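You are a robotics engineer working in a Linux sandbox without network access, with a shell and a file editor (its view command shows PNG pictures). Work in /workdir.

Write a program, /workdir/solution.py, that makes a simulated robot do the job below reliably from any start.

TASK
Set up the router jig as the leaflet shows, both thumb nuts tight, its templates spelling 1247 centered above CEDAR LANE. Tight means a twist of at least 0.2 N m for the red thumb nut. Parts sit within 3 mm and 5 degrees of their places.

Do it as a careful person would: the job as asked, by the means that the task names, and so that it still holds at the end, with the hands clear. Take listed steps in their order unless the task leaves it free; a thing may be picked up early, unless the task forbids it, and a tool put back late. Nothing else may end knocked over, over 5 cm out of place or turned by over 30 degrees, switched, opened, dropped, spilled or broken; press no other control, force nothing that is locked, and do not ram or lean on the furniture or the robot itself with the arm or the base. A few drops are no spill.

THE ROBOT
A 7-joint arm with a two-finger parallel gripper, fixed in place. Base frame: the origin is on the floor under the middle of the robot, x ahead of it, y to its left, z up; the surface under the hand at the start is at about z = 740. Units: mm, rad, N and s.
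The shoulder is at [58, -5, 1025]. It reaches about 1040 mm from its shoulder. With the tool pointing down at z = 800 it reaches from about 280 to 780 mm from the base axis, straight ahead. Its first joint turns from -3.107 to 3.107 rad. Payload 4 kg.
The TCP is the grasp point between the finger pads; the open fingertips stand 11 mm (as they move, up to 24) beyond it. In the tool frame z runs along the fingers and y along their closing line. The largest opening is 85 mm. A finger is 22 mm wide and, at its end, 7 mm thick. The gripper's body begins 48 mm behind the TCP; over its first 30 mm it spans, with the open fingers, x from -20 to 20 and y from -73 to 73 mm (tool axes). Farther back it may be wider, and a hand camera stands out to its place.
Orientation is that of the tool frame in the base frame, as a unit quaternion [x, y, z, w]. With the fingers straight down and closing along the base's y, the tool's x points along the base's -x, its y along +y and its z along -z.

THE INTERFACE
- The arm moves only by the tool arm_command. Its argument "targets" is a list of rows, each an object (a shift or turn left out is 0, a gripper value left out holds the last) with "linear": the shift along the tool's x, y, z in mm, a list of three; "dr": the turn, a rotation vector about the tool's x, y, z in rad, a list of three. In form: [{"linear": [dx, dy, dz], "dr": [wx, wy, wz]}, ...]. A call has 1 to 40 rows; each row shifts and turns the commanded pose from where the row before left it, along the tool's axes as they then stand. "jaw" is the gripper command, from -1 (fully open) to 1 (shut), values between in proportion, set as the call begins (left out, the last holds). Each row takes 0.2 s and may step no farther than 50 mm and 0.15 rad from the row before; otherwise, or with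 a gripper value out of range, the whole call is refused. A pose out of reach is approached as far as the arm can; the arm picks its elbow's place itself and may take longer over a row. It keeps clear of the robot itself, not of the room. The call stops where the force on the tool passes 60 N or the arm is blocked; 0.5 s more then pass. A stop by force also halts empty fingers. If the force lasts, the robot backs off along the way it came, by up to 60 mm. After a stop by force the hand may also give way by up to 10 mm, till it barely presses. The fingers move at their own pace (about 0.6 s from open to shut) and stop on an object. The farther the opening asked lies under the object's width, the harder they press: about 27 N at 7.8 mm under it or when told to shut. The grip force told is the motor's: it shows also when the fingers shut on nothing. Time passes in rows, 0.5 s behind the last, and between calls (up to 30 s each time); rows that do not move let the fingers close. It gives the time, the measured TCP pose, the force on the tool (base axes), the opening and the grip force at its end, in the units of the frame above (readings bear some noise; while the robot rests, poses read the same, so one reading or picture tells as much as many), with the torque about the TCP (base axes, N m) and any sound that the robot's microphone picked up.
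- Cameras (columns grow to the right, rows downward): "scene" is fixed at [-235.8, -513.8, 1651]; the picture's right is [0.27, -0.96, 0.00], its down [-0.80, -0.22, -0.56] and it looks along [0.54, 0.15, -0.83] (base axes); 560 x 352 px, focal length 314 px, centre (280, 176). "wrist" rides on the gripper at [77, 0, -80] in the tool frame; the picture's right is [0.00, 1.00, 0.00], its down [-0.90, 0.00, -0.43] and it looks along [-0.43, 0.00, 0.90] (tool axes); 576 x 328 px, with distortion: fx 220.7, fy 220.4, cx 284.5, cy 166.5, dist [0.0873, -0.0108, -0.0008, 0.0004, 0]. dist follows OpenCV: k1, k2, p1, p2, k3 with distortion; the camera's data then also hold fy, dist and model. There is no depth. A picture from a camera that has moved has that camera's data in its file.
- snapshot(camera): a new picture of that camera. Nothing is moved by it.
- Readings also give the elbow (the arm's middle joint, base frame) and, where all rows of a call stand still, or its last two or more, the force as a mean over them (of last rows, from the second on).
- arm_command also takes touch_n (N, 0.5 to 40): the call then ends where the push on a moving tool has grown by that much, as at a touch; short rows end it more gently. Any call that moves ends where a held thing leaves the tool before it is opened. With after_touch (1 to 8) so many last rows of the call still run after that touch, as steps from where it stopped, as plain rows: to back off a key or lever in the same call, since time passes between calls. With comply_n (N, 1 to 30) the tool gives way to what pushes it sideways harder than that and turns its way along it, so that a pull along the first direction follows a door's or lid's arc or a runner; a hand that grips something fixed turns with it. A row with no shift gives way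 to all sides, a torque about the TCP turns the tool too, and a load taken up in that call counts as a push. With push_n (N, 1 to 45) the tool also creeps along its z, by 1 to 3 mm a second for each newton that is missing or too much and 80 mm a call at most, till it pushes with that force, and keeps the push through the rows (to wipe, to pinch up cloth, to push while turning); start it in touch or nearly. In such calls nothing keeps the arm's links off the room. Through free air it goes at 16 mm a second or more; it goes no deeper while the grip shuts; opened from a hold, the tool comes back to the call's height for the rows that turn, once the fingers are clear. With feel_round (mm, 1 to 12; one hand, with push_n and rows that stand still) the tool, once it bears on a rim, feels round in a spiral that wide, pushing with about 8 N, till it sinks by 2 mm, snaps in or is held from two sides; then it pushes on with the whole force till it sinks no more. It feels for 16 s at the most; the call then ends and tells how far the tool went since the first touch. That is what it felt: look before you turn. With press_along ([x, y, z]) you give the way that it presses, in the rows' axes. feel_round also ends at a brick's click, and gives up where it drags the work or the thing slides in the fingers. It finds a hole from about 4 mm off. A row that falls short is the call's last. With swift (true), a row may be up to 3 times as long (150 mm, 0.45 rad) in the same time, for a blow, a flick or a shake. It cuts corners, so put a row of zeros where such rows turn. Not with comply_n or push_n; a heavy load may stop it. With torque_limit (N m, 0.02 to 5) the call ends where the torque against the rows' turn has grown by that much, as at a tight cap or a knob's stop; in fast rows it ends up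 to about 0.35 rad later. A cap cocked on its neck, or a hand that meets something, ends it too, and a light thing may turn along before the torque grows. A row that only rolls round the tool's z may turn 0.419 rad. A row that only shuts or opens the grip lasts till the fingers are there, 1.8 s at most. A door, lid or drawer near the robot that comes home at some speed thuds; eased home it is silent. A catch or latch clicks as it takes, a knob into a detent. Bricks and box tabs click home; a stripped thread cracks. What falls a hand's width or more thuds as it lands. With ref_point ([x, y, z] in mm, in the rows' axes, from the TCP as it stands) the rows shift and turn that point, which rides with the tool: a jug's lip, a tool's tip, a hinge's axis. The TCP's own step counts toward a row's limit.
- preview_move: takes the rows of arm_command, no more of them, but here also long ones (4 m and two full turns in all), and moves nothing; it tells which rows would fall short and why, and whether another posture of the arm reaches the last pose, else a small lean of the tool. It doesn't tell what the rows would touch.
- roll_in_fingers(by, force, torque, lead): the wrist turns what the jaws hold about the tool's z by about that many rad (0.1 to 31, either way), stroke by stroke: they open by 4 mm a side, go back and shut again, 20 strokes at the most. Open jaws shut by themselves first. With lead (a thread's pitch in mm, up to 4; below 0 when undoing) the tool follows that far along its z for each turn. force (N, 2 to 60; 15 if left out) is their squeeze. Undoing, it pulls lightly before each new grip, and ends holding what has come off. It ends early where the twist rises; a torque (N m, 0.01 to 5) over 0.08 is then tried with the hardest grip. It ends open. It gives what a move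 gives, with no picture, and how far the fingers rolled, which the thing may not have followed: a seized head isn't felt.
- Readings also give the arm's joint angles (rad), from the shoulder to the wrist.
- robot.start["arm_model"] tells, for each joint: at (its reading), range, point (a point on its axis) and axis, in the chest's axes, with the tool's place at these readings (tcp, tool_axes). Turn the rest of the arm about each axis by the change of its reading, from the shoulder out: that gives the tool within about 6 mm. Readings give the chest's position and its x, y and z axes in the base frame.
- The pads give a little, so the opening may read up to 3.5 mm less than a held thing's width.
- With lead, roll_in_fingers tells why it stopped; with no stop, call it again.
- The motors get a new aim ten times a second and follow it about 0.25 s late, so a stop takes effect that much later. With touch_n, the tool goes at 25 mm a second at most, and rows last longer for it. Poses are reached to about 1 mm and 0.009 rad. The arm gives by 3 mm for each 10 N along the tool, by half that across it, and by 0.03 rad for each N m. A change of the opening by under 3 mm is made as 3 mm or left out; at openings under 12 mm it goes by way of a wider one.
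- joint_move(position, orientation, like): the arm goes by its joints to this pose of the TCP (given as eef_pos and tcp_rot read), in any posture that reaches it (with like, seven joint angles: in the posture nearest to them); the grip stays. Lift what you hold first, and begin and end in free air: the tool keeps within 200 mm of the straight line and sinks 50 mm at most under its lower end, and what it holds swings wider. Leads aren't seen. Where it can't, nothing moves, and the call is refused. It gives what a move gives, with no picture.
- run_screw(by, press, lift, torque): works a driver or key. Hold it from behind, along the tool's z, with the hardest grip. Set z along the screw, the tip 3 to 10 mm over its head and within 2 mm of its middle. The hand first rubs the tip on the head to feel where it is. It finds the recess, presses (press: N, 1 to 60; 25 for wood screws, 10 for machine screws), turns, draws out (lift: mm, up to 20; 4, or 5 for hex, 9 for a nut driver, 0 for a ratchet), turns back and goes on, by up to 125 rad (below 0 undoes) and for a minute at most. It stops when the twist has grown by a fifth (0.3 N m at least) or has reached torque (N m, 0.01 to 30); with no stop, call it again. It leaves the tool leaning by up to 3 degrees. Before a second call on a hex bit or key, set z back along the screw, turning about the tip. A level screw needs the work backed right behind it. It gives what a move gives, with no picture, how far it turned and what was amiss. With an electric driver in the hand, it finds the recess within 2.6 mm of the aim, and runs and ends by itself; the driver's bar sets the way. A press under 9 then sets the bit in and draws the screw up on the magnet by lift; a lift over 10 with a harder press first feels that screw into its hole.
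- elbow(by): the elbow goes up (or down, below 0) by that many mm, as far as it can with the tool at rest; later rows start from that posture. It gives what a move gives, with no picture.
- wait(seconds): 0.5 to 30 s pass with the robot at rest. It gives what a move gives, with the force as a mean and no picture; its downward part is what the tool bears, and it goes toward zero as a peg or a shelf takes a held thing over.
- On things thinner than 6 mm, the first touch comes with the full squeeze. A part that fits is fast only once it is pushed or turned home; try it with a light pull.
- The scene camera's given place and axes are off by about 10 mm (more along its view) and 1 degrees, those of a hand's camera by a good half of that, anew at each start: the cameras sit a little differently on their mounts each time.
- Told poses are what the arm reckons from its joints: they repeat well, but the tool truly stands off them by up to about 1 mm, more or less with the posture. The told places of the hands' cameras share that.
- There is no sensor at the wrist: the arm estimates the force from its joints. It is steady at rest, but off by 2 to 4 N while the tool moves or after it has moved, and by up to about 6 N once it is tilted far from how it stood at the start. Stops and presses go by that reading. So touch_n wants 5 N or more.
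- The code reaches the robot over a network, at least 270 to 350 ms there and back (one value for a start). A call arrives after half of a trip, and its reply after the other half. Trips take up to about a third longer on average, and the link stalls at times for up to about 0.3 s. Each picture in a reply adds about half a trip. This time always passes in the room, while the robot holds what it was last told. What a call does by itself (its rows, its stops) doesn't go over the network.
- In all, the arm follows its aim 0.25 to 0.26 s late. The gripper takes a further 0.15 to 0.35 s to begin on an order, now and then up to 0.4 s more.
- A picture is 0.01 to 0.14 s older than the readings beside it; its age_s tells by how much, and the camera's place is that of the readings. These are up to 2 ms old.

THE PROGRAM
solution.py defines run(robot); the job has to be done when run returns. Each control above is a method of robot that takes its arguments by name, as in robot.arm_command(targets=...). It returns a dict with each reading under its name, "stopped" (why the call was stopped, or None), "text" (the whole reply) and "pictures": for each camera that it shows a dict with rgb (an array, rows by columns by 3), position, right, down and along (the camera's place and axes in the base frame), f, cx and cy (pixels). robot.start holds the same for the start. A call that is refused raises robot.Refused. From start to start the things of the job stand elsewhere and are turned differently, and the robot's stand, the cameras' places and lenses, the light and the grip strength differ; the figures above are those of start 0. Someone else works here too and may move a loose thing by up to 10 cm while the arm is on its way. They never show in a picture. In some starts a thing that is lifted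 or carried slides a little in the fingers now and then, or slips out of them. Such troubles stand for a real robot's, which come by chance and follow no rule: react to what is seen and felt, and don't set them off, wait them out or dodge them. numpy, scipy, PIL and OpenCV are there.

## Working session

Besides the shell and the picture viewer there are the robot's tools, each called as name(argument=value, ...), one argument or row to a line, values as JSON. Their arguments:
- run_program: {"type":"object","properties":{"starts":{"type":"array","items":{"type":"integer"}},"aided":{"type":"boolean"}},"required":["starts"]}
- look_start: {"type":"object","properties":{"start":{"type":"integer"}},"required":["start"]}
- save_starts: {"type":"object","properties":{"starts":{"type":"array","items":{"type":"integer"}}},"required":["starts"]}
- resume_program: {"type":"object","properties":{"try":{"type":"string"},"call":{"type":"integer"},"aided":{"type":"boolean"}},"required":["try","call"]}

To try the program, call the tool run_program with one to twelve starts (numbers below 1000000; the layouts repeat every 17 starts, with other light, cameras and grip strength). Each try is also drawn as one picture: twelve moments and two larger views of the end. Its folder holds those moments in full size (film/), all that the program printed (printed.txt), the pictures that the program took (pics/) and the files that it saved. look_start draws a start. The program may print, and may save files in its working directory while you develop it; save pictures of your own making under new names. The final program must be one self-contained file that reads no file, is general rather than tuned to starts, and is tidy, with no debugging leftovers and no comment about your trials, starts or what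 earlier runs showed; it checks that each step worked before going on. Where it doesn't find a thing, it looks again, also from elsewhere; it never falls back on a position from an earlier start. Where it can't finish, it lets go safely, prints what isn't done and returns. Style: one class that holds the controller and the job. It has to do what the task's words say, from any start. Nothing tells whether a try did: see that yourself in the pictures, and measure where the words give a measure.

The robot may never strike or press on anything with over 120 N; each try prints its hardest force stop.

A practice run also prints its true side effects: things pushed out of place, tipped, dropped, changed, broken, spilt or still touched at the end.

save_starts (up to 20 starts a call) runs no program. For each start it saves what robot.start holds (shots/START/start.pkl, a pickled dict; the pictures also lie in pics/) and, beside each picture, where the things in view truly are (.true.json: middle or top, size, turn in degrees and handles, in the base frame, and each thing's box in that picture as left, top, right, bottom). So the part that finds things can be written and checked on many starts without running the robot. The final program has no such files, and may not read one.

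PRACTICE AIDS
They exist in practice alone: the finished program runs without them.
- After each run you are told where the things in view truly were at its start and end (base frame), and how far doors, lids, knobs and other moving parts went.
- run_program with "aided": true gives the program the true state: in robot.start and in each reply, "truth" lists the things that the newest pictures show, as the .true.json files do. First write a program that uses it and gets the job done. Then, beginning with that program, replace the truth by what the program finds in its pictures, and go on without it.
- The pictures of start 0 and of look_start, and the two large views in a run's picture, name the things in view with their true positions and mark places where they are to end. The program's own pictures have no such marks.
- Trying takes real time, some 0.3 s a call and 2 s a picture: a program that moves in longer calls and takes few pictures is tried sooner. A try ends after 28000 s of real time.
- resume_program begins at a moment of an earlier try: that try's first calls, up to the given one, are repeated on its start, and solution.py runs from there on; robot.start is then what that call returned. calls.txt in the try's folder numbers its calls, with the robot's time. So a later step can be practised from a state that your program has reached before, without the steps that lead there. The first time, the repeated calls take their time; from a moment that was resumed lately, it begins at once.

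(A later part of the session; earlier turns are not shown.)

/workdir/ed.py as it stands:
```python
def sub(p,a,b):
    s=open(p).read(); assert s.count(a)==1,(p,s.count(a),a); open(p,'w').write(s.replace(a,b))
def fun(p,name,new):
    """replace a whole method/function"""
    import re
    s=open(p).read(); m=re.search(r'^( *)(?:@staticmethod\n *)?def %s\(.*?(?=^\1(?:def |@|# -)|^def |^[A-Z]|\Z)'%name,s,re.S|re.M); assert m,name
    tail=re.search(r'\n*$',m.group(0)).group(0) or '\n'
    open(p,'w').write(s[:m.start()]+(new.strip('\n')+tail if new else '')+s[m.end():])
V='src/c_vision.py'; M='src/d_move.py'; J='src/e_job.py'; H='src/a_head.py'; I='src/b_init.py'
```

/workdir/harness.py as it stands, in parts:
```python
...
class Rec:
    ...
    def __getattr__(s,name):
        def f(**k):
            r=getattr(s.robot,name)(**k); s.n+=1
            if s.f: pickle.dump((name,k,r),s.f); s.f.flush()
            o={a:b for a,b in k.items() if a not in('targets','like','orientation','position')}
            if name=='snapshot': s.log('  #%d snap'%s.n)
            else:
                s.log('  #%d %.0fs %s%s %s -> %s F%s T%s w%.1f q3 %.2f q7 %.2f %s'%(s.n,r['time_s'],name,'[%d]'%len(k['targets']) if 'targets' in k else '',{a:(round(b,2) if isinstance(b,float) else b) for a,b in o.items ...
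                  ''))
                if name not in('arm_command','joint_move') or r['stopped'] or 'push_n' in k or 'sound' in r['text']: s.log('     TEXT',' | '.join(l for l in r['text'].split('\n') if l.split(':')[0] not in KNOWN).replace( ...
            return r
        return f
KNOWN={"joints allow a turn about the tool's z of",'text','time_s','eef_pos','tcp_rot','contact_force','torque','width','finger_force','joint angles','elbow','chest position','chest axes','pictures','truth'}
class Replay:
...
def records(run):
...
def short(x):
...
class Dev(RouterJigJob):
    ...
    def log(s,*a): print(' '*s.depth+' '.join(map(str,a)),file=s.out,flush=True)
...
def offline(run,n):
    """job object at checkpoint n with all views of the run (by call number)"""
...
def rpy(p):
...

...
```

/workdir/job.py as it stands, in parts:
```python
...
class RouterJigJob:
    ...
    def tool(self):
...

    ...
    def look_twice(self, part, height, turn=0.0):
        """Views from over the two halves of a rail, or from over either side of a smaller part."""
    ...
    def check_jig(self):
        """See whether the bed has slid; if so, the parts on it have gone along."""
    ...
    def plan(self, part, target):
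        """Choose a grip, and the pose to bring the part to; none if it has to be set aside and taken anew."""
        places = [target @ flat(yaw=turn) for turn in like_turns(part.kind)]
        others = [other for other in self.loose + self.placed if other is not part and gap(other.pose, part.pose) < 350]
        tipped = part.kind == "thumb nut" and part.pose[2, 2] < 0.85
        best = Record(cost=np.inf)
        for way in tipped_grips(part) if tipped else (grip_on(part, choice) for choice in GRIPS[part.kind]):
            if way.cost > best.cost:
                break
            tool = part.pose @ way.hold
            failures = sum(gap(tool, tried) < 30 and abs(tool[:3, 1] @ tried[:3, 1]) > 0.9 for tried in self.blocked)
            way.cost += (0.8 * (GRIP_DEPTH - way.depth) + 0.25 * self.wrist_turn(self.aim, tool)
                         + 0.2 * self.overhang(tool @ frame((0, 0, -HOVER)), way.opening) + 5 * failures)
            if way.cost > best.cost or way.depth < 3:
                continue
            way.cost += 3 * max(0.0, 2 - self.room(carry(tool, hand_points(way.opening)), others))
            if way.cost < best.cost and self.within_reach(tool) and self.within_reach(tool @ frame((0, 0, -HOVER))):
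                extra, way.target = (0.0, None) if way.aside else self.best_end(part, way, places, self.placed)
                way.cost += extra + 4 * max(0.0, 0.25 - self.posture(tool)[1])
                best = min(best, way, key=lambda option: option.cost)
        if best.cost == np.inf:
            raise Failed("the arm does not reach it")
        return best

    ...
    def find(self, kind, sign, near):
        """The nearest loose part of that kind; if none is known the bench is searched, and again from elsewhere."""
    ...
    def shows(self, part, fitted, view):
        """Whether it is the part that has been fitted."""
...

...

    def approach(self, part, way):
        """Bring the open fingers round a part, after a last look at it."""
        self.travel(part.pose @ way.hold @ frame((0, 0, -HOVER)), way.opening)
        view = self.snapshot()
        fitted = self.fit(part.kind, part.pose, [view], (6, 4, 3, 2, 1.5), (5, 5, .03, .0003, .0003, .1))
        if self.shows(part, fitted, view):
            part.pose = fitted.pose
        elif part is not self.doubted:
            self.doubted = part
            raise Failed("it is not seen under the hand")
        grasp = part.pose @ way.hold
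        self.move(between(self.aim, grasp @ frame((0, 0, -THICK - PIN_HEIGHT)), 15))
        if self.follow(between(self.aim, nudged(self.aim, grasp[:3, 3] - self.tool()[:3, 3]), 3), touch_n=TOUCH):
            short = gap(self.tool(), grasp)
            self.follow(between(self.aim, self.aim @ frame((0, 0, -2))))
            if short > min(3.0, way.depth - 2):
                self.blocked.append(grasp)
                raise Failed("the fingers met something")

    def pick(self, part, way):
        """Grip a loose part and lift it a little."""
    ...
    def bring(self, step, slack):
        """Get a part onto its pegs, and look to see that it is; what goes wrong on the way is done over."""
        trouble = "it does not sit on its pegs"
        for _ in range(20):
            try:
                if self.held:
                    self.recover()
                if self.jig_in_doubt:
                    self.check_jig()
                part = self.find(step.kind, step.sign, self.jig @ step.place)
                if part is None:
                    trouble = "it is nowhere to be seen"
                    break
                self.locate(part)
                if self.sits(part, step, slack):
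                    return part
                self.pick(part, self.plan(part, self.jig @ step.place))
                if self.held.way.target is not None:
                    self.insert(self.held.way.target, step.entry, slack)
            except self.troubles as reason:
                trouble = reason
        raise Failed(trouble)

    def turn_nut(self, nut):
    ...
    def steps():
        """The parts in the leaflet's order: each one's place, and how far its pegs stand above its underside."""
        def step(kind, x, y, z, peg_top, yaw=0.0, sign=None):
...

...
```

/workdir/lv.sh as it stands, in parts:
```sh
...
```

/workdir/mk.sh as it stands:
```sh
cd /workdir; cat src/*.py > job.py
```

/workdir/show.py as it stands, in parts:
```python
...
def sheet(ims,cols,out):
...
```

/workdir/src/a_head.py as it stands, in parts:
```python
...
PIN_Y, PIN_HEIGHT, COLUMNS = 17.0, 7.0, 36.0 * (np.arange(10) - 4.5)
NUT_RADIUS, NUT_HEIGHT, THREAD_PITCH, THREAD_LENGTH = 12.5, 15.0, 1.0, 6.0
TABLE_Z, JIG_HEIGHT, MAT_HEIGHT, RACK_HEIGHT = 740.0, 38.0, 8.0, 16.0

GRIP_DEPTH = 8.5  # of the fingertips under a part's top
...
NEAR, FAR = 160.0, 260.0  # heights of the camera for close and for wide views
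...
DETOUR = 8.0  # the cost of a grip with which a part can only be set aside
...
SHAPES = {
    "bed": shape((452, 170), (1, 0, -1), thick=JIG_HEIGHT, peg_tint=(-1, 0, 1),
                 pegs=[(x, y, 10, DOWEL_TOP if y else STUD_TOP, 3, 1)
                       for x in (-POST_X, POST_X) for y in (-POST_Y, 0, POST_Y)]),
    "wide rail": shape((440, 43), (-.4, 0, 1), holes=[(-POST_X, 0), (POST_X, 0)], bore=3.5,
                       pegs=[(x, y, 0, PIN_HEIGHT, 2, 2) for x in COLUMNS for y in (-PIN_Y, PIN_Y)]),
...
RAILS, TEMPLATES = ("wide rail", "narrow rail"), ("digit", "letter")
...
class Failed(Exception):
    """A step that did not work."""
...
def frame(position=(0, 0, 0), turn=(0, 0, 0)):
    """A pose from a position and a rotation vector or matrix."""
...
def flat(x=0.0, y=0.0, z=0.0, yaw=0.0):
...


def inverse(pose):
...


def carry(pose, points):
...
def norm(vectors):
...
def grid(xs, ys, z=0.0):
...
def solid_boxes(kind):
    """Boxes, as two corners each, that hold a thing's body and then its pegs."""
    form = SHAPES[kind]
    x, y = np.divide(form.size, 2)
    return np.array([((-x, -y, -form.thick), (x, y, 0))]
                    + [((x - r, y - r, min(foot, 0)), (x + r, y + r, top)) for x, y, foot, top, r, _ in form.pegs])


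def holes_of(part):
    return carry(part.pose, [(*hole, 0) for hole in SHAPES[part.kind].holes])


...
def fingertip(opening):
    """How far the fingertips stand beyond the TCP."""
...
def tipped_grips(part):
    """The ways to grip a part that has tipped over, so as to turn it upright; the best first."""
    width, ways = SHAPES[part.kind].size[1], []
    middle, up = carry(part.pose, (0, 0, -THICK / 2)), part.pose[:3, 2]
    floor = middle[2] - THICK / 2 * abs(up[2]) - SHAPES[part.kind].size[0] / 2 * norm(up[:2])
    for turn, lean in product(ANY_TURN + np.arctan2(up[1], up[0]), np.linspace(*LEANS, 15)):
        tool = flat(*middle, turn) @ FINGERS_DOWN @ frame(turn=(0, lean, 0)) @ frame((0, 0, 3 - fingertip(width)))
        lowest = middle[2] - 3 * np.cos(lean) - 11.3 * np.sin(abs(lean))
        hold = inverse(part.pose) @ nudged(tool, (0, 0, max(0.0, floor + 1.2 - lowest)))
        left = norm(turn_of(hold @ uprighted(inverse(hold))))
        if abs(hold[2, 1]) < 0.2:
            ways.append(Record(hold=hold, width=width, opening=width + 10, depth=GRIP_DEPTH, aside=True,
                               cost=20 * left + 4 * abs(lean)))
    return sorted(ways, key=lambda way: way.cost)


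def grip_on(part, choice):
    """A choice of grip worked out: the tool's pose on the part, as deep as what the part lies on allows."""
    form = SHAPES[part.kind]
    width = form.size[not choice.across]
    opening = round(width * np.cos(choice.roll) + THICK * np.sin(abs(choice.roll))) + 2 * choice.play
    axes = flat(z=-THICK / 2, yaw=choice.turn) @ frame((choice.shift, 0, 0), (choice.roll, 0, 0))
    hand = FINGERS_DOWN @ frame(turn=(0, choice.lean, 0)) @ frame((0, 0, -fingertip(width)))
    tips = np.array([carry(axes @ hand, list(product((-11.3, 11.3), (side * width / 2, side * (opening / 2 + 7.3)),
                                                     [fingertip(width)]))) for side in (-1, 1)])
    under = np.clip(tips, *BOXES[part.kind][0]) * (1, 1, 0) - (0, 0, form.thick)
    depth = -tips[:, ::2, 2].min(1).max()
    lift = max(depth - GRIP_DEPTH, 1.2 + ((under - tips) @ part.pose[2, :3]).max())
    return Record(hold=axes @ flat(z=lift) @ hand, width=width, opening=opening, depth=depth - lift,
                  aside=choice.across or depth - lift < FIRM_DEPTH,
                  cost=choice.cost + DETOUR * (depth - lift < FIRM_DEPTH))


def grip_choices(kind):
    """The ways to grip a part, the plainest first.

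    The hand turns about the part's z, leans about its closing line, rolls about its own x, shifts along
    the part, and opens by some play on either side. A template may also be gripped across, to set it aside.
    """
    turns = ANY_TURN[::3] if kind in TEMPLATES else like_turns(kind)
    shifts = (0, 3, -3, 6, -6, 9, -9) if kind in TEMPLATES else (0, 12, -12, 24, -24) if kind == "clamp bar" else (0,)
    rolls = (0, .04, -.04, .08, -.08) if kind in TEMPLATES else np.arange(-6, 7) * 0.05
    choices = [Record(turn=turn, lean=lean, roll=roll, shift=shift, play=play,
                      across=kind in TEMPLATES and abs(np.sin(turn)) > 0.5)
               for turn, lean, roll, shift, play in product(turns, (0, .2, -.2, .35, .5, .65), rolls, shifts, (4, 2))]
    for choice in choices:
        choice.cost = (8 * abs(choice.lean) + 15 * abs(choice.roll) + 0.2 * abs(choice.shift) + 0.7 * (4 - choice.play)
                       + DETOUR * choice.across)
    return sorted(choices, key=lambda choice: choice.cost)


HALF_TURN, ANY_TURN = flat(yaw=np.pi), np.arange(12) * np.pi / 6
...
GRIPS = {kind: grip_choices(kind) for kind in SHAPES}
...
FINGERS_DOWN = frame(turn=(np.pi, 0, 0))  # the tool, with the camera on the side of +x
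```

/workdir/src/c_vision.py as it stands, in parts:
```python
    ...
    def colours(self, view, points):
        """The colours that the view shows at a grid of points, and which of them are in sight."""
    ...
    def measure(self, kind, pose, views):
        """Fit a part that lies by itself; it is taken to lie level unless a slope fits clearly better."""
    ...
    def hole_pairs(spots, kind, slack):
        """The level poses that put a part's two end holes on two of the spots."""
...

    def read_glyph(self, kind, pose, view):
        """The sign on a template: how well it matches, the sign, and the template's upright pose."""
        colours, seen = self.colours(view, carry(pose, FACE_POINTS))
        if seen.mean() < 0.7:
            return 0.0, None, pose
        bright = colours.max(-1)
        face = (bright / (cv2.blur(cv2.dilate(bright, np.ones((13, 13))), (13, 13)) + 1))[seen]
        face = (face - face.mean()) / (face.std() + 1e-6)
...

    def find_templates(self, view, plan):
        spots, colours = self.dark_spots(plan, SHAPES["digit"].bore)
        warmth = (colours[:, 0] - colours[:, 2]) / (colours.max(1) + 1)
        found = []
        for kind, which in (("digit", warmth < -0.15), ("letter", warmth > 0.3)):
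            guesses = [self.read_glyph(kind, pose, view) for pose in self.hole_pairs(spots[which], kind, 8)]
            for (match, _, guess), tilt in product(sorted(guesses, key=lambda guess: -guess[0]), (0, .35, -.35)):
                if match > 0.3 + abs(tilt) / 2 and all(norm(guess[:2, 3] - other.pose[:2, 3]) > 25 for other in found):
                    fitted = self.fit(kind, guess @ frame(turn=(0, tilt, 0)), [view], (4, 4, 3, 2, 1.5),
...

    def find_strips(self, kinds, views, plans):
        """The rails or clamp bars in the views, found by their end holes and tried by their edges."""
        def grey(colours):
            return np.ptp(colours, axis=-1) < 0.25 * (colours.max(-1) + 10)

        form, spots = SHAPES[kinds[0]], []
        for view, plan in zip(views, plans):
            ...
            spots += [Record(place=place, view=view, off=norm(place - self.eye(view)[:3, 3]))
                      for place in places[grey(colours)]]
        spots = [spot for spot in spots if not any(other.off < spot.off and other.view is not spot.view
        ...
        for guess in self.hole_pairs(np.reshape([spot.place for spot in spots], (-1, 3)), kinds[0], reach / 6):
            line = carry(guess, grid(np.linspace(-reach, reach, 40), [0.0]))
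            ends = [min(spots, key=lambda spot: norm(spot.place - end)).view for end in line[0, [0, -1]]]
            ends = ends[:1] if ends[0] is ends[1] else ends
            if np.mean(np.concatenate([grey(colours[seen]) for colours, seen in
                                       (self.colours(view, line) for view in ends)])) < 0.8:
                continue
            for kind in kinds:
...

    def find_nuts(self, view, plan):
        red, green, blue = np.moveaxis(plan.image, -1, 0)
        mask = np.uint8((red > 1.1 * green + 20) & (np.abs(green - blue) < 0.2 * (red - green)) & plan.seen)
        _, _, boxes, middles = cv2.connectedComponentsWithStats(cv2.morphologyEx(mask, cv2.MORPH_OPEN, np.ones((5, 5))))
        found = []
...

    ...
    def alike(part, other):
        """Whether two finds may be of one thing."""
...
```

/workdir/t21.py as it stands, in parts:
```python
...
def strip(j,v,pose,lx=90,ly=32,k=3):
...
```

```bash
cd /workdir; cat > t37.py <<'E'
import re,glob
for f in sorted(glob.glob('runs/0[012]*_*/log.txt')):
    if '024_' in f: continue
    cur=None;L=open(f).read().split('\n');pick=None;npick=0
    for i,l in enumerate(L):
        s=l.strip()
        m=re.match(r'> pick \[<([a-z]+ [A-Za-z0-9]+)',s)
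        if m: cur=m[1];npick+=1
        m=re.match(r'#(\d+) (\d+)s (\S+) .*-> (\[[^\]]*\]).* w([\d.]+)',s)
        if m:
            last=m
            if "'jaw': 1.0" in s: pick=m
        if 'held thing left' in s and 'TEXT' in s and pick:
            print(f[5:-8],'pick',npick,cur,'dt',int(last[2])-int(pick[2]),'dn',int(last[1])-int(pick[1]),last[3],'from',pick[4],'at',last[4],s[5:40])
E
python t37.py; ls runs | wc -l
```

```text
020_start100 pick 4 clamp bar dt 0 dn 0 arm_command[1] from [843.5, -110.8, 781.6] at [843.5, -110.8, 781.6] mean force: [0.66, 1.47, 0.26] | st
022_start102 pick 8 thumb nut dt 2 dn 1 arm_command[5] from [540.1, -204.3, 831.8] at [540.2, -205.1, 845.2] stopped in row 4: the held thing le
022_start102 pick 9 thumb nut dt 2 dn 1 arm_command[5] from [546.8, -209.5, 830.8] at [547.1, -209.1, 850.2] stopped in row 5: the held thing le
022_start102 pick 10 thumb nut dt 2 dn 1 arm_command[5] from [541.2, -217.7, 828.3] at [542.4, -218.3, 859.0] stopped in row 5: the held thing le
022_start102 pick 11 thumb nut dt 2 dn 1 arm_command[5] from [546.2, -220.5, 829.9] at [545.7, -220.3, 859.0] stopped in row 5: the held thing le
022_start102 pick 12 thumb nut dt 3 dn 2 arm_command[6] from [544.9, -205.3, 830.8] at [545.3, -205.0, 857.6] stopped in row 1: the held thing le
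022_start102 pick 13 thumb nut dt 3 dn 2 arm_command[3] from [537.6, -228.1, 831.3] at [537.9, -228.0, 886.6] stopped in row 2: the held thing le
022_start102 pick 14 thumb nut dt 2 dn 1 arm_command[5] from [535.7, -226.9, 832.2] at [536.0, -227.0, 852.5] stopped in row 5: the held thing le
022_start102 pick 15 thumb nut dt 3 dn 2 arm_command[5] from [534.2, -216.5, 830.7] at [535.2, -216.1, 857.7] stopped in row 1: the held thing le
022_start102 pick 16 thumb nut dt 2 dn 1 arm_command[5] from [540.0, -204.1, 830.5] at [541.0, -204.5, 845.9] stopped in row 4: the held thing le
022_start102 pick 17 thumb nut dt 2 dn 1 arm_command[5] from [541.2, -205.5, 831.4] at [542.0, -206.3, 859.1] stopped in row 5: the held thing le
022_start102 pick 18 thumb nut dt 2 dn 1 arm_command[5] from [535.5, -217.9, 832.2] at [535.5, -218.2, 855.7] stopped in row 5: the held thing le
022_start103 pick 7 thumb nut dt 0 dn 0 arm_command[1] from [490.7, 291.0, 842.5] at [490.7, 291.0, 842.5] mean force: [2.86, 1.85, 3.85] | st
022_start103 pick 8 thumb nut dt 0 dn 0 arm_command[1] from [476.1, 298.7, 842.0] at [476.1, 298.7, 842.0] mean force: [-4.05, 3.65, 5.85] | s
022_start103 pick 9 thumb nut dt 1 dn 1 arm_command[5] from [476.5, 286.4, 836.2] at [476.7, 287.3, 854.8] stopped in row 5: the held thing le
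022_start103 pick 10 thumb nut dt 2 dn 1 arm_command[5] from [472.5, 274.9, 834.6] at [472.3, 274.7, 854.7] stopped in row 5: the held thing le
022_start104 pick 20 letter L dt 14 dn 7 arm_command[5] from [524.3, -52.6, 770.4] at [333.1, -438.1, 829.8] stopped in row 5: the held thing le
022_start105 pick 2 narrow rail dt 5 dn 2 arm_command[9] from [290.6, -264.3, 782.1] at [421.5, -382.3, 850.2] stopped in row 6: the held thing le
022_start105 pick 12 clamp bar dt 2 dn 1 arm_command[8] from [206.3, -688.0, 773.1] at [206.4, -688.4, 810.8] stopped in row 6: the held thing le
022_start105 pick 15 thumb nut dt 0 dn 0 arm_command[1] from [534.6, -229.9, 837.3] at [534.6, -229.9, 837.3] mean force: [-2.32, -3.35, 6.62] | 
022_start118 pick 5 clamp bar dt 9 dn 3 joint_move from [364.1, -680.4, 775.1] at [376.5, -592.6, 915.7] stopped: the held thing left the to
022_start128 pick 12 thumb nut dt 2 dn 1 arm_command[5] from [188.6, -576.3, 830.4] at [189.0, -576.1, 856.8] stopped in row 5: the held thing le
022_start128 pick 14 thumb nut dt 1 dn 1 arm_command[5] from [179.8, -571.4, 829.9] at [180.0, -571.2, 858.3] stopped in row 5: the held thing le
022_start128 pick 15 thumb nut dt 1 dn 1 arm_command[5] from [183.7, -566.0, 831.4] at [183.4, -566.3, 849.3] stopped in row 5: the held thing le
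022_start128 pick 16 thumb nut dt 2 dn 1 arm_command[5] from [174.9, -569.0, 830.0] at [175.1, -569.2, 857.5] stopped in row 5: the held thing le
022_start128 pick 17 thumb nut dt 2 dn 1 arm_command[5] from [176.7, -567.1, 829.7] at [176.7, -567.3, 856.4] stopped in row 5: the held thing le
022_start128 pick 18 thumb nut dt 1 dn 1 arm_command[5] from [173.1, -566.0, 831.1] at [172.9, -565.7, 858.1] stopped in row 5: the held thing le
022_start128 pick 19 thumb nut dt 2 dn 1 arm_command[5] from [172.6, -563.6, 829.1] at [172.4, -562.9, 856.8] stopped in row 5: the held thing le
022_start128 pick 20 thumb nut dt 1 dn 1 arm_command[5] from [183.2, -561.6, 831.2] at [183.5, -561.0, 847.2] stopped in row 5: the held thing le
022_start128 pick 22 thumb nut dt 2 dn 1 arm_command[5] from [172.7, -561.7, 829.3] at [173.4, -561.2, 856.7] stopped in row 5: the held thing le
022_start128 pick 23 thumb nut dt 2 dn 1 arm_command[5] from [169.2, -560.8, 831.2] at [169.8, -560.1, 856.4] stopped in row 5: the held thing le
022_start128 pick 24 thumb nut dt 2 dn 1 arm_command[5] from [167.3, -555.9, 830.1] at [168.0, -555.7, 857.8] stopped in row 5: the held thing le
022_start128 pick 25 thumb nut dt 2 dn 1 arm_command[5] from [165.0, -551.3, 832.2] at [166.4, -551.2, 859.3] stopped in row 5: the held thing le
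022_start128 pick 26 thumb nut dt 2 dn 1 arm_command[5] from [168.1, -552.5, 829.3] at [168.5, -552.6, 856.8] stopped in row 5: the held thing le
022_start128 pick 27 thumb nut dt 2 dn 1 arm_command[5] from [166.5, -550.3, 829.7] at [166.6, -550.7, 858.5] stopped in row 5: the held thing le
022_start128 pick 28 thumb nut dt 1 dn 1 arm_command[5] from [174.4, -551.2, 832.0] at [173.5, -550.6, 852.7] stopped in row 5: the held thing le
022_start128 pick 29 thumb nut dt 2 dn 1 arm_command[5] from [161.4, -547.0, 829.8] at [161.2, -548.0, 854.9] stopped in row 5: the held thing le
023_start202 pick 1 wide rail dt 5 dn 2 arm_command[12] from [326.2, -239.3, 780.5] at [467.2, -356.7, 839.9] stopped in row 12: the held thing l
023_start202 pick 15 letter D dt 7 dn 3 joint_move from [202.8, -603.1, 771.6] at [233.7, -588.6, 848.8] stopped: the held thing left the to
023_start204 pick 8 digit 1 dt 7 dn 4 arm_command[2] from [582.5, -41.8, 770.3] at [461.3, -346.0, 845.5] stopped in row 1: the held thing le
023_start204 pick 9 digit 2 dt 8 dn 4 arm_command[2] from [112.2, -508.6, 771.2] at [435.3, -371.6, 826.6] stopped in row 2: the held thing le
023_start213 pick 9 digit 1 dt 6 dn 3 joint_move from [512.1, -110.9, 770.5] at [392.1, -416.6, 849.4] stopped: the held thing left the to
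023_start213 pick 16 letter D dt 5 dn 3 joint_move from [77.2, -783.1, 773.4] at [78.7, -781.5, 867.3] heard: thud | stopped: the held thi
67
```

```bash
cd /workdir; for d in runs/024_*; do echo "== $d"; awk '/DROP|STEPFAIL/{sub(/^ */,""); print c, $0} /CHECKPOINT.*install/{print "  ck",$2,$4,$5} /^ *#[0-9]/{c=$1}' $d/log.txt | cut -c1-130; done
```

```text
== runs/024_start340
  ck 41 [<wide rail>]
#60 DROP wide rail None (0.06 -2.34 57.09 yaw -0.00 pitch -0.00 roll 0.00) v 96
  ck 109 [<narrow rail>]
#124 DROP narrow rail None (1.24 -35.48 59.34 yaw 179.97 pitch 0.07 roll -0.00) v 0
#375 STEPFAIL narrow rail None the fingers met something
== runs/024_start342
  ck 41 [<wide rail>]
  ck 76 [<narrow rail>]
#93 DROP narrow rail None (-5.77 -41.75 58.98 yaw 178.35 pitch -0.01 roll -0.00) v 77
  ck 127 [<narrow rail>]
  ck 159 [<clamp bar>]
  ck 182 [<clamp bar>]
  ck 205 [<thumb nut>]
#220 DROP thumb nut None (-243.09 4.66 62.41 yaw 120.49 pitch -0.01 roll -0.01) v 122
#470 STEPFAIL thumb nut None the fingers met something
== runs/024_start344
  ck 39 [<wide rail>]
#55 DROP wide rail None (0.03 -0.71 57.01 yaw 180.00 pitch -0.00 roll -0.00) v 136
  ck 99 [<narrow rail>]
#115 DROP narrow rail None (0.36 46.88 57.58 yaw 179.95 pitch 0.00 roll -0.00) v 50
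  ck 144 [<narrow rail>]
  ck 170 [<clamp bar>]
#186 DROP clamp bar None (-205.00 -0.00 48.30 yaw 90.00 pitch 0.00 roll -0.00) v 0
#319 STEPFAIL clamp bar None the arm does not reach it
== runs/024_start345
  ck 39 [<wide rail>]
#55 DROP wide rail None (2.68 -16.26 57.78 yaw 0.09 pitch 0.03 roll -0.00) v 149
  ck 118 [<narrow rail>]
#133 DROP narrow rail None (0.00 60.00 46.86 yaw 180.00 pitch 0.00 roll 0.00) v 0
#660 STEPFAIL narrow rail None it is no longer where it was
== runs/024_start347
  ck 40 [<wide rail>]
  ck 67 [<narrow rail>]
#82 DROP narrow rail None (-6.96 -114.53 57.76 yaw 177.87 pitch -0.03 roll -0.01) v 55
  ck 116 [<narrow rail>]
#228 STEPFAIL narrow rail None it is nowhere to be seen
== runs/024_start348
  ck 41 [<wide rail>]
#59 DROP wide rail None (2.49 -22.15 57.93 yaw -0.16 pitch 0.02 roll 0.00) v 119
  ck 105 [<narrow rail>]
  ck 130 [<narrow rail>]
#148 DROP narrow rail None (2.40 -82.05 57.84 yaw 179.83 pitch -0.01 roll -0.00) v 5
  ck 177 [<clamp bar>]
  ck 200 [<clamp bar>]
#215 DROP clamp bar None (218.70 12.04 57.41 yaw -98.59 pitch -0.00 roll -0.00) v 33
#386 STEPFAIL clamp bar None a move was stopped: the arm fell short
== runs/024_start351
  ck 41 [<wide rail>]
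#58 DROP wide rail None (-4.52 -43.84 58.94 yaw -179.97 pitch -0.02 roll 0.72) v 147
#172 STEPFAIL wide rail None it is nowhere to be seen
== runs/024_start352
  ck 41 [<wide rail>]
#59 DROP wide rail None (14.15 -156.78 59.13 yaw -179.81 pitch -0.11 roll 2.59) v 37
  ck 92 [<narrow rail>]
  ck 121 [<narrow rail>]
  ck 148 [<clamp bar>]
#166 DROP clamp bar None (-205.00 -0.00 54.47 yaw 90.00 pitch 0.00 roll 0.00) v 0
#1068 STEPFAIL clamp bar None it does not go onto its pegs
== runs/024_start353
  ck 41 [<wide rail>]
#60 DROP wide rail None (0.48 -7.76 57.35 yaw 0.09 pitch 0.01 roll -0.00) v 120
  ck 89 [<narrow rail>]
  ck 115 [<narrow rail>]
  ck 145 [<clamp bar>]
#162 DROP clamp bar None (-229.57 13.65 59.74 yaw -101.60 pitch 1.81 roll 1.82) v 4
  ck 205 [<clamp bar>]
#317 STEPFAIL clamp bar None it is nowhere to be seen
== runs/024_start354
  ck 42 [<wide rail>]
#61 DROP wide rail None (-0.00 -0.00 52.62 yaw 0.00 pitch 0.00 roll 0.00) v 0
  ck 99 [<narrow rail>]
#114 DROP narrow rail None (-10.34 -4.15 58.92 yaw -179.83 pitch -0.01 roll -0.00) v 129
  ck 165 [<narrow rail>]
#277 STEPFAIL narrow rail None it is nowhere to be seen
```

```bash
cd /workdir; cat > sv.py <<'E'
"""sv.py run:call ... : the first wrist pictures at or after these calls"""
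import sys
from show import *
from harness import records
import glob
ims=[];C={}
for a in sys.argv[2:]:
    run,n=a.split(':'); run=glob.glob('runs/%s_start%s'%tuple(run.split('_')))[0]; n=int(n)
    if run not in C: C[run]=(records(run),int(open(run+'/log.txt').read().split('#')[1].split()[0])-1)
    R,first=C[run]
    while R[n-first][0]!='snapshot': n+=1
    im=np.ascontiguousarray(np.array(R[n-first][2]['pictures']['wrist']['rgb'])[:,:,::-1]); im=(255*(im/255)**0.75).astype(np.uint8)
    cv2.putText(im,'%s %d'%(run[14:],n),(5,22),0,0.7,(0,255,255),2); ims.append(im)
sheet(ims,int(sys.argv[1]),'v/a.png')
E
python sv.py 3 024_340:125 024_340:133 024_342:222 024_342:230 024_344:187 024_344:195 024_345:134 024_345:142 024_347:117 024_348:216 024_348:224 024_351:59 024_351:63 024_352:167 024_352:175
```

```text
(no output)
```

View /workdir/v/a.png

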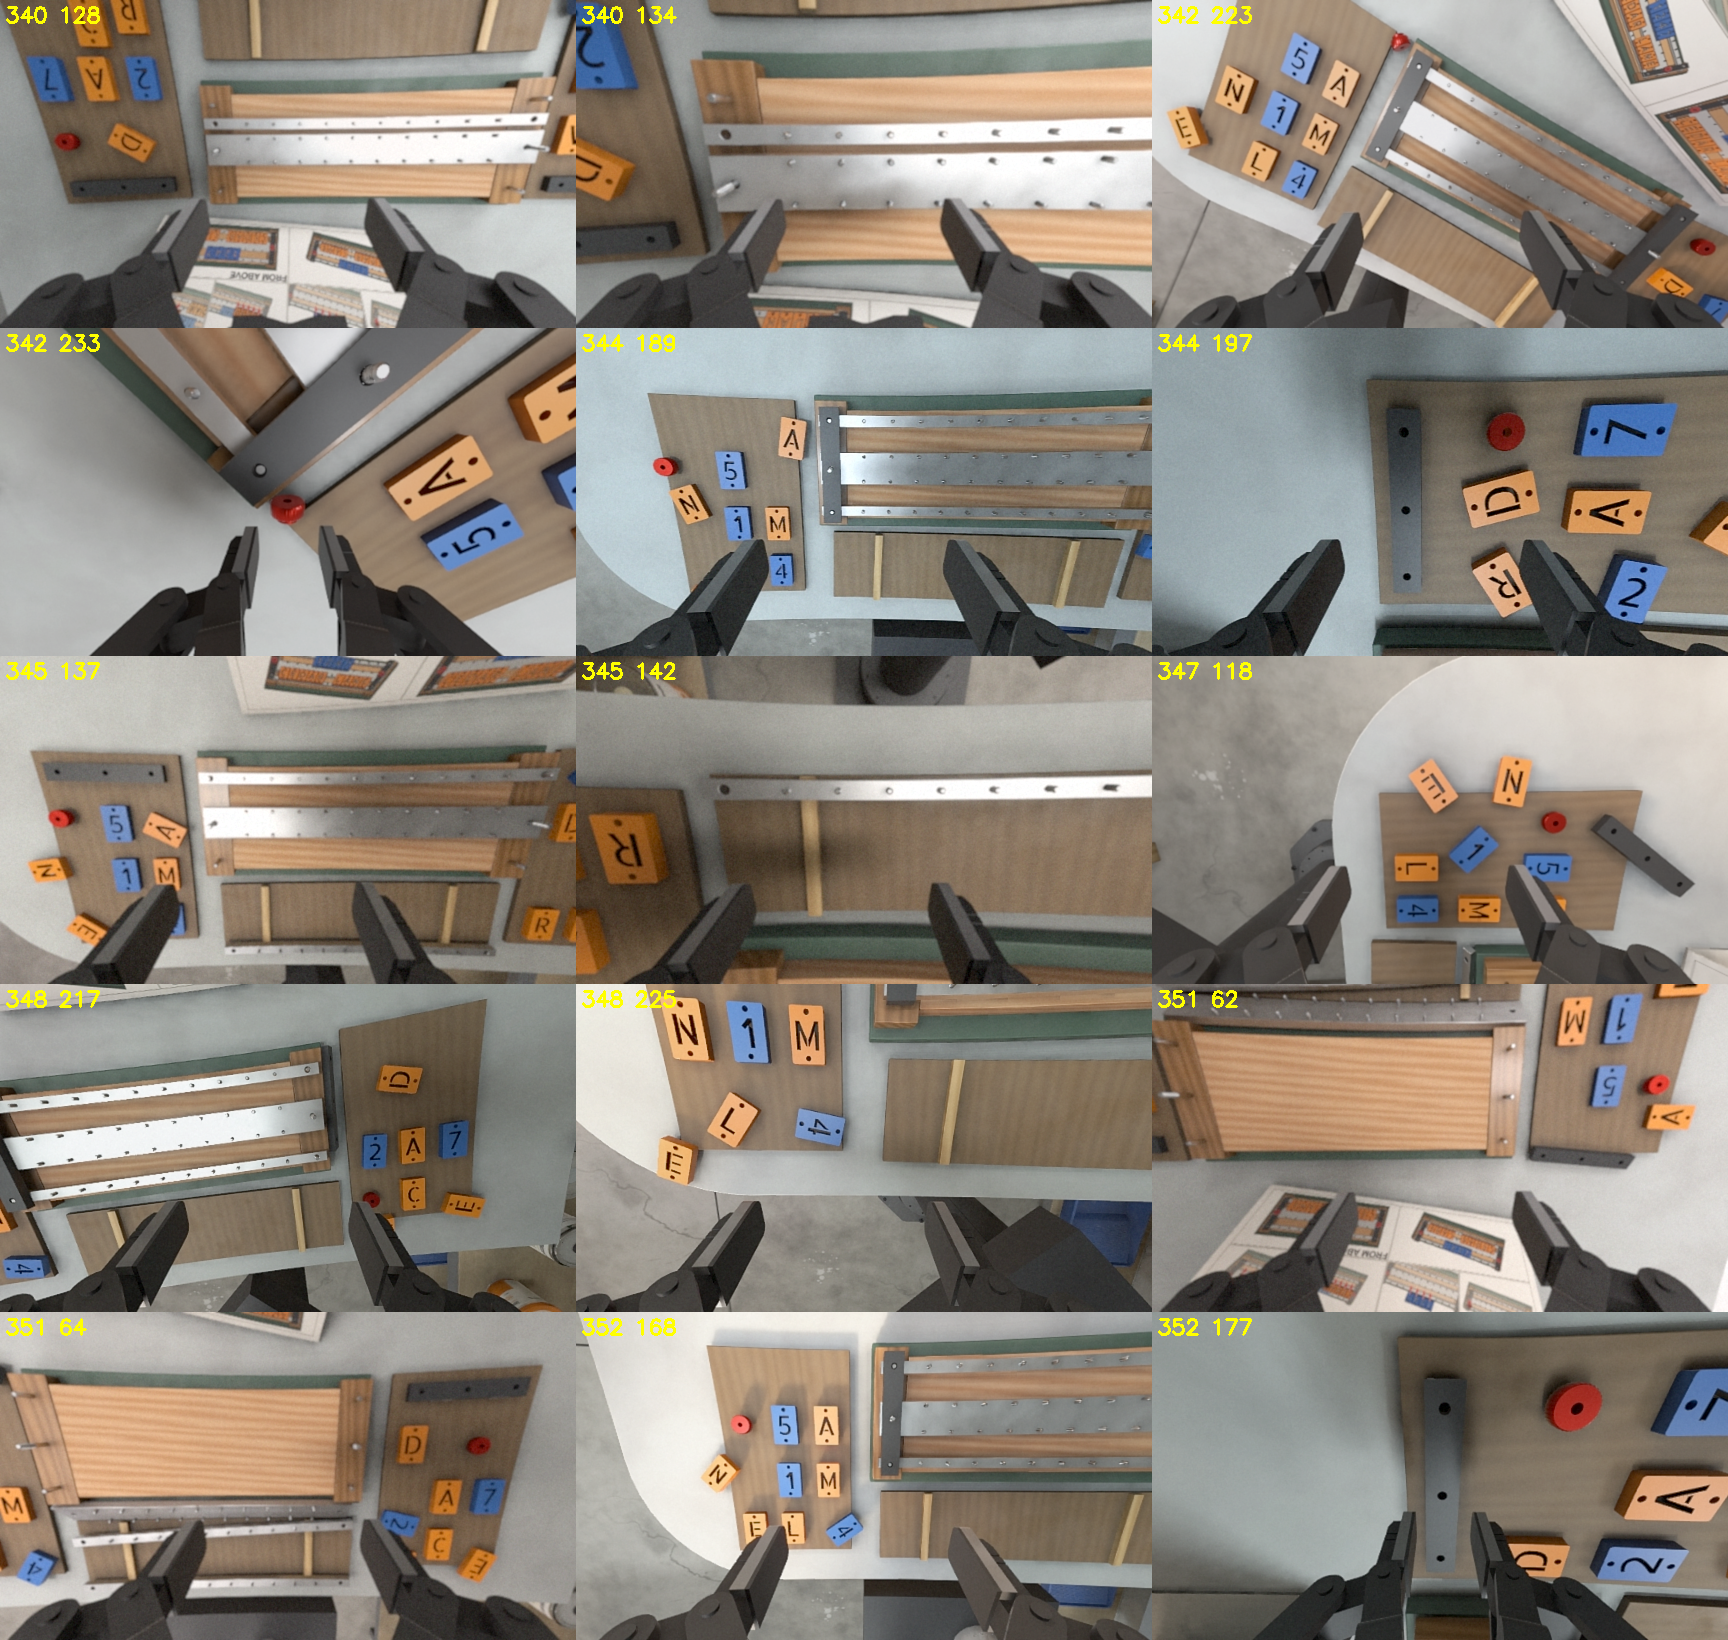

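```bash
cd /workdir; ./lv.sh 024_start342 222 470 150 | grep -E "^(< (locate|plan)|FAILED)|touch_n" | head -40 | cut -c1-130; python sv.py 3 024_347:83 024_347:87 024_353:163 024_353:166 024_354:115 024_354:119
```

```text
< locate   (-243.89 75.26 -25.39 yaw 140.22 pitch 87.81 roll -179.61)
< plan  <hold=(-20.72 -0.00 -6.16 y-180.00 t86.81) opening=35.00 depth=8.50 cost=16.70> 
#235 519s ac[6] {touch_n: 6.0} -> [628.1, -308.7, 782.4] F[-2.7, 3.3, 2.6] w35.3
FAILED in pick : the fingers met something
< locate   (-243.74 75.11 -24.58 yaw 141.03 pitch 89.28 roll -179.06)
< plan  <hold=(-20.74 0.00 -5.62 y180.00 t88.28) opening=35.00 depth=8.50 cost=21.38> 
#248 555s ac[6] {touch_n: 6.0} -> [627.2, -308.2, 782.6] F[0.9, 1.6, 2.8] w34.7
FAILED in pick : the fingers met something
< locate   (-243.81 75.24 -25.02 yaw 139.81 pitch 86.79 roll -179.63)
< plan  <hold=(-20.69 -0.00 -6.52 y-179.99 t85.79) opening=35.00 depth=8.50 cost=27.46> 
#261 592s ac[6] {touch_n: 6.0} -> [627.6, -307.7, 782.5] F[1.0, 1.2, 1.6] w35.3
FAILED in pick : the fingers met something
< locate   (-243.68 75.27 -25.71 yaw 139.70 pitch 87.62 roll -179.52)
< plan  <hold=(-20.71 -0.00 -6.22 y-179.99 t86.62) opening=35.00 depth=8.50 cost=32.28> 
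#274 629s ac[6] {touch_n: 6.0} -> [628.0, -307.9, 782.2] F[-0.9, 2.0, 3.2] w35.6
FAILED in pick : the fingers met something
< locate   (-243.81 75.12 -24.52 yaw 139.85 pitch 86.91 roll -179.65)
< plan  <hold=(-20.70 -0.00 -6.48 y-180.00 t85.91) opening=35.00 depth=8.50 cost=37.75> 
#287 667s ac[6] {touch_n: 6.0} -> [627.8, -308.8, 782.5] F[-1.2, 1.5, 2.2] w34.7
FAILED in pick : the fingers met something
< locate   (-243.77 75.16 -25.33 yaw 140.14 pitch 88.13 roll -179.58)
< plan  <hold=(-20.72 0.00 -6.04 y180.00 t87.13) opening=35.00 depth=8.50 cost=41.97> 
#300 703s ac[6] {touch_n: 6.0} -> [627.9, -308.0, 782.5] F[-2.1, 2.1, 2.5] w34.4
FAILED in pick : the fingers met something
< locate   (-243.75 75.25 -25.32 yaw 140.03 pitch 87.32 roll -179.62)
< plan  <hold=(-20.71 -0.00 -6.33 y-180.00 t86.32) opening=35.00 depth=8.50 cost=47.04> 
#313 740s ac[6] {touch_n: 6.0} -> [628.0, -309.0, 782.6] F[-1.3, 0.5, 3.0] w35.3
FAILED in pick : the fingers met something
< locate   (-243.89 75.15 -25.14 yaw 140.00 pitch 87.28 roll -179.72)
< plan  <hold=(-20.71 0.00 -6.35 y180.00 t86.28) opening=35.00 depth=8.50 cost=52.31> 
#326 777s ac[6] {touch_n: 6.0} -> [627.7, -308.4, 782.4] F[-1.1, 2.1, 4.3] w35.6
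FAILED in pick : the fingers met something
< locate   (-243.77 75.19 -25.01 yaw 140.34 pitch 87.81 roll -179.55)
< plan  <hold=(-20.72 -0.00 -6.16 y-180.00 t86.81) opening=35.00 depth=8.50 cost=56.83> 
#339 813s ac[6] {touch_n: 6.0} -> [627.3, -308.7, 782.6] F[-0.5, 2.5, 2.7] w35.3
FAILED in pick : the fingers met something
< locate   (-243.83 75.19 -25.32 yaw 140.57 pitch 88.55 roll -179.26)
< plan  <hold=(-20.73 -0.00 -5.89 y-180.00 t87.55) opening=35.00 depth=8.50 cost=61.62> 
#352 849s ac[6] {touch_n: 6.0} -> [627.4, -309.2, 782.5] F[-1.2, 2.7, 3.9] w34.4
FAILED in pick : the fingers met something
```

View /workdir/v/a.png

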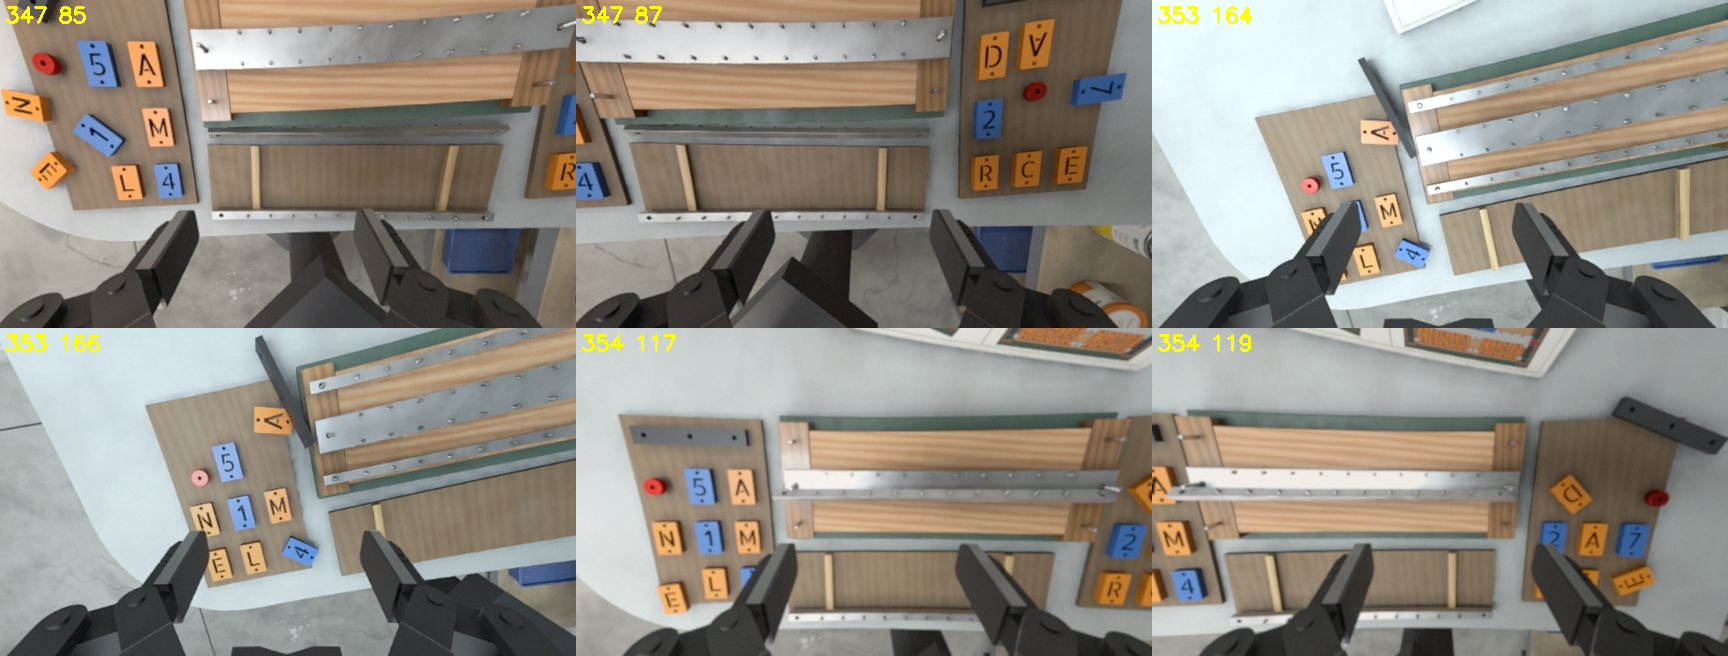

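```bash
cd /workdir
cat > e3.py <<'E'
from ed import *
sub(H,'''TABLE_Z, JIG_HEIGHT, MAT_HEIGHT, RACK_HEIGHT = 740.0, 38.0, 8.0, 16.0
''','''TABLE_Z, JIG_HEIGHT, MAT_HEIGHT = 740.0, 38.0, 8.0
JIG_BASE = ((-230, -95, -JIG_HEIGHT), (230, 95, -20))  # two corners
''')
sub(H,'''    return np.array([((-x, -y, -form.thick), (x, y, 0))]
''','''    return np.array([((-x, -y, -form.thick), (x, y, 0))] + [JIG_BASE] * (kind == "bed")
''')
sub(H,'''def holes_of(part):''','''def has_colour(kind, colours):
    """Which of the colours may be those of such a part."""
    red, green, blue = np.moveaxis(colours, -1, 0)
    if kind == "thumb nut":
        return (red > 1.1 * green + 20) & (np.abs(green - blue) < 0.2 * (red - green))
    if kind in TEMPLATES:
        warmth = (red - blue) / (colours.max(-1) + 1)
        return warmth < -0.15 if kind == "digit" else warmth > 0.3
    return np.ptp(colours, axis=-1) < 0.25 * (colours.max(-1) + 10)


def holes_of(part):''')
sub(V,'''        warmth = (colours[:, 0] - colours[:, 2]) / (colours.max(1) + 1)
        found = []
        for kind, which in (("digit", warmth < -0.15), ("letter", warmth > 0.3)):
            guesses = [self.read_glyph(kind, pose, view) for pose in self.hole_pairs(spots[which], kind, 8)]
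''','''        found = []
        for kind in TEMPLATES:
            guesses = [self.read_glyph(kind, pose, view)
                       for pose in self.hole_pairs(spots[has_colour(kind, colours)], kind, 8)]
''')
sub(V,'''        def grey(colours):
            return np.ptp(colours, axis=-1) < 0.25 * (colours.max(-1) + 10)

''','')
sub(V,'''places[grey(colours)]]''','''places[has_colour(kinds[0], colours)]]''')
sub(V,'''            line = carry(guess, grid(np.linspace(-reach, reach, 40), [0.0]))
            ends = [min(spots, key=lambda spot: norm(spot.place - end)).view for end in line[0, [0, -1]]]
''','''            ends = [min(spots, key=lambda spot: norm(spot.place - end)).view
                    for end in carry(guess, [(-reach, 0, 0), (reach, 0, 0)])]
''')
sub(V,'''            if np.mean(np.concatenate([grey(colours[seen]) for colours, seen in
                                       (self.colours(view, line) for view in ends)])) < 0.8:
''','''            if self.colour_share(kinds[0], guess, ends) < 0.8:
''')
sub(V,'''    def read_glyph(self''','''    def colour_share(self, kind, pose, views):
        """How much of a line along a part's top has the part's colour in the views."""
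        reach = SHAPES[kind].size[0] / 2 - 3
        line = carry(pose, grid(np.linspace(-reach, reach, 40), [16.0 * (kind in TEMPLATES)]))
        right = np.concatenate([has_colour(kind, colours[seen]) for colours, seen in
                                (self.colours(view, line) for view in views)])
        return right.sum() / max(len(right), 1)

    def read_glyph(self''')
sub(V,'''        red, green, blue = np.moveaxis(plan.image, -1, 0)
        mask = np.uint8((red > 1.1 * green + 20) & (np.abs(green - blue) < 0.2 * (red - green)) & plan.seen)
''','''        mask = np.uint8(has_colour("thumb nut", plan.image) & plan.seen)
''')
sub(J,'''    def approach(self''','''    def check_place(self, step):
        """See whether a part has fallen onto its pegs, which fill its holes and so hide it from a search."""
        part = Record(kind=step.kind, sign=step.sign, pose=self.jig @ step.place)
        if step.kind != "thumb nut" and not any(self.alike(other, part) for other in self.loose):
            views = self.look_twice(part, NEAR)
            fitted = self.measure(part.kind, part.pose, views)
            part.pose = fitted.pose
            if self.shows(part, fitted, views[-1]) and self.colour_share(part.kind, part.pose, views) > 0.8:
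                self.loose.append(part)

    def approach(self''')
sub(J,'''        trouble = "it does not sit on its pegs"
        for _ in range(20):''','''        trouble = None
        for _ in range(20):''')
sub(J,'''                    self.check_jig()
                part = self.find(''','''                    self.check_jig()
                if trouble:
                    self.check_place(step)
                part = self.find(''')
sub(J,'''        raise Failed(trouble)
''','''        raise Failed(trouble or "it does not sit on its pegs")
''')
sub(H,'''def grip_on(part, choice):''','''def pin_grips():
    """The ways to lift a narrow rail by its two middle pins, where there is no room beside it."""
    width, depth = COLUMNS[5] - COLUMNS[4] + 4, PIN_HEIGHT - 1.2
    hand = FINGERS_DOWN @ frame((0, 0, -fingertip(width)))
    return [Record(hold=flat(0, shift, PIN_HEIGHT - depth, turn) @ hand, width=width, opening=width + 8, depth=depth,
                   aside=True, cost=DETOUR + 0.2 * abs(shift)) for shift in (0, 6, -6) for turn in ANY_TURN[3::6]]


def grip_on(part, choice):''')
sub(J,'''        best = Record(cost=np.inf)
        for way in tipped_grips(part) if tipped else (grip_on(part, choice) for choice in GRIPS[part.kind]):
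            if way.cost > best.cost:
                break
''','''        ways = tipped_grips(part) if tipped else [grip_on(part, choice) for choice in GRIPS[part.kind]]
        best = Record(cost=np.inf)
        for way in sorted(ways + pin_grips() * (part.kind == "narrow rail"), key=lambda way: way.cost):
            if way.cost > best.cost:
                break
''')
sub(H,'''                               cost=20 * left + 4 * abs(lean)))
    return sorted(ways, key=lambda way: way.cost)
''','''                               cost=20 * left + 4 * abs(lean)))
    return ways
''')
sub(H,'''so as to turn it upright; the best first."""''','''so as to turn it upright."""''')
sub(H,'''    return sorted(choices, key=lambda choice: choice.cost)
''','''    return choices
''')
sub(H,'''"""The ways to grip a part, the plainest first.
''','''"""The ways to grip a part that lies right side up.
''')
E
python e3.py; sh mk.sh; grep -n "RACK_HEIGHT" src/*.py
cat > t38.py <<'E'
from harness import *
import time
def seat(run,ck,calls,idx):
    j,V=offline(run,ck); st=j.steps()[idx]; part=Record(kind=st.kind,sign=st.sign,pose=j.jig@st.place); views=[V[c] for c in calls]
    f=j.measure(part.kind,part.pose,views); print(run,calls,st.kind,rpy(inverse(j.jig)@f.pose),f.score,f.shares,j.shows(part,f,views[-1]),j.colour_share(part.kind,f.pose,views))
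j,V=offline('024_start344',170); print(sorted(k for k in V if 186<k<200))
seat('024_start344',170,[189,191],3)
j,V=offline('024_start352',148); print(sorted(k for k in V if 166<k<180))
seat('024_start352',148,[168,170],3)
j,V=offline('024_start345',118); print(sorted(k for k in V if 133<k<145))
seat('024_start345',118,[137,139],1);seat('024_start345',118,[137,139],2);seat('024_start345',118,[137,139],3);seat('024_start345',118,[137,139],4)
j,V=offline('024_start340',109); j.aim=j.tool(); j.state=records('runs/024_start340')[134][2] if 0 else j.state
p=Record(kind='narrow rail',sign=None,pose=j.jig@flat(1,-35.5,11)); t=time.time(); w=j.plan(p,j.jig@flat(0,60,11)); print(short(w),time.time()-t)
p=[p for p in j.loose if p.kind=='letter'][0]; t=time.time(); w=j.plan(p,j.jig@flat(0,38,21)); print(short(w),time.time()-t)
E
python t38.py
```

```text
[189, 191, 193, 197]
024_start344 [189, 191] clamp bar (-205.15 0.50 19.50 yaw 90.35 pitch -0.00 roll -0.00) 0.9090909090909091 [0.93 0.69 0.  ] True 1.0
[168, 170, 172, 174, 177]
024_start352 [168, 170] clamp bar (-205.40 0.11 18.95 yaw 90.11 pitch -0.00 roll -0.02) 0.946969696969697 [0.96 0.67 0.  ] True 1.0
[137, 139, 142]
024_start345 [137, 139] narrow rail (0.06 59.27 11.39 yaw 0.02 pitch 0.01 roll 0.01) 0.9678899082568807 [0.97 0.66 0.71] True 1.0
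024_start345 [137, 139] narrow rail (-0.33 -58.63 8.95 yaw 0.17 pitch 0.02 roll 0.01) 0.14220183486238533 [0.15 0.59 0.26] False 0.0
024_start345 [137, 139] clamp bar (-204.84 -0.28 21.12 yaw 85.56 pitch -0.00 roll 0.02) 0.38636363636363635 [0.4  0.65 0.  ] False 0.5375
024_start345 [137, 139] clamp bar (210.52 -2.05 -7.45 yaw 80.96 pitch 21.68 roll 8.73) 0.4696969696969697 [0.47 0.79 0.  ] True 0.4625
<hold=(-0.00 0.00 23.70 y90.00 t180.00) opening=48.00 depth=5.80 cost=10.55> 0.2318108081817627
<hold=(-0.00 -0.00 11.68 y180.00 t180.00) opening=62 depth=8.50 cost=0.60 target=(422.76 -385.00 799.68 y-135.08 t0.00)> 0.13773226737976074
```

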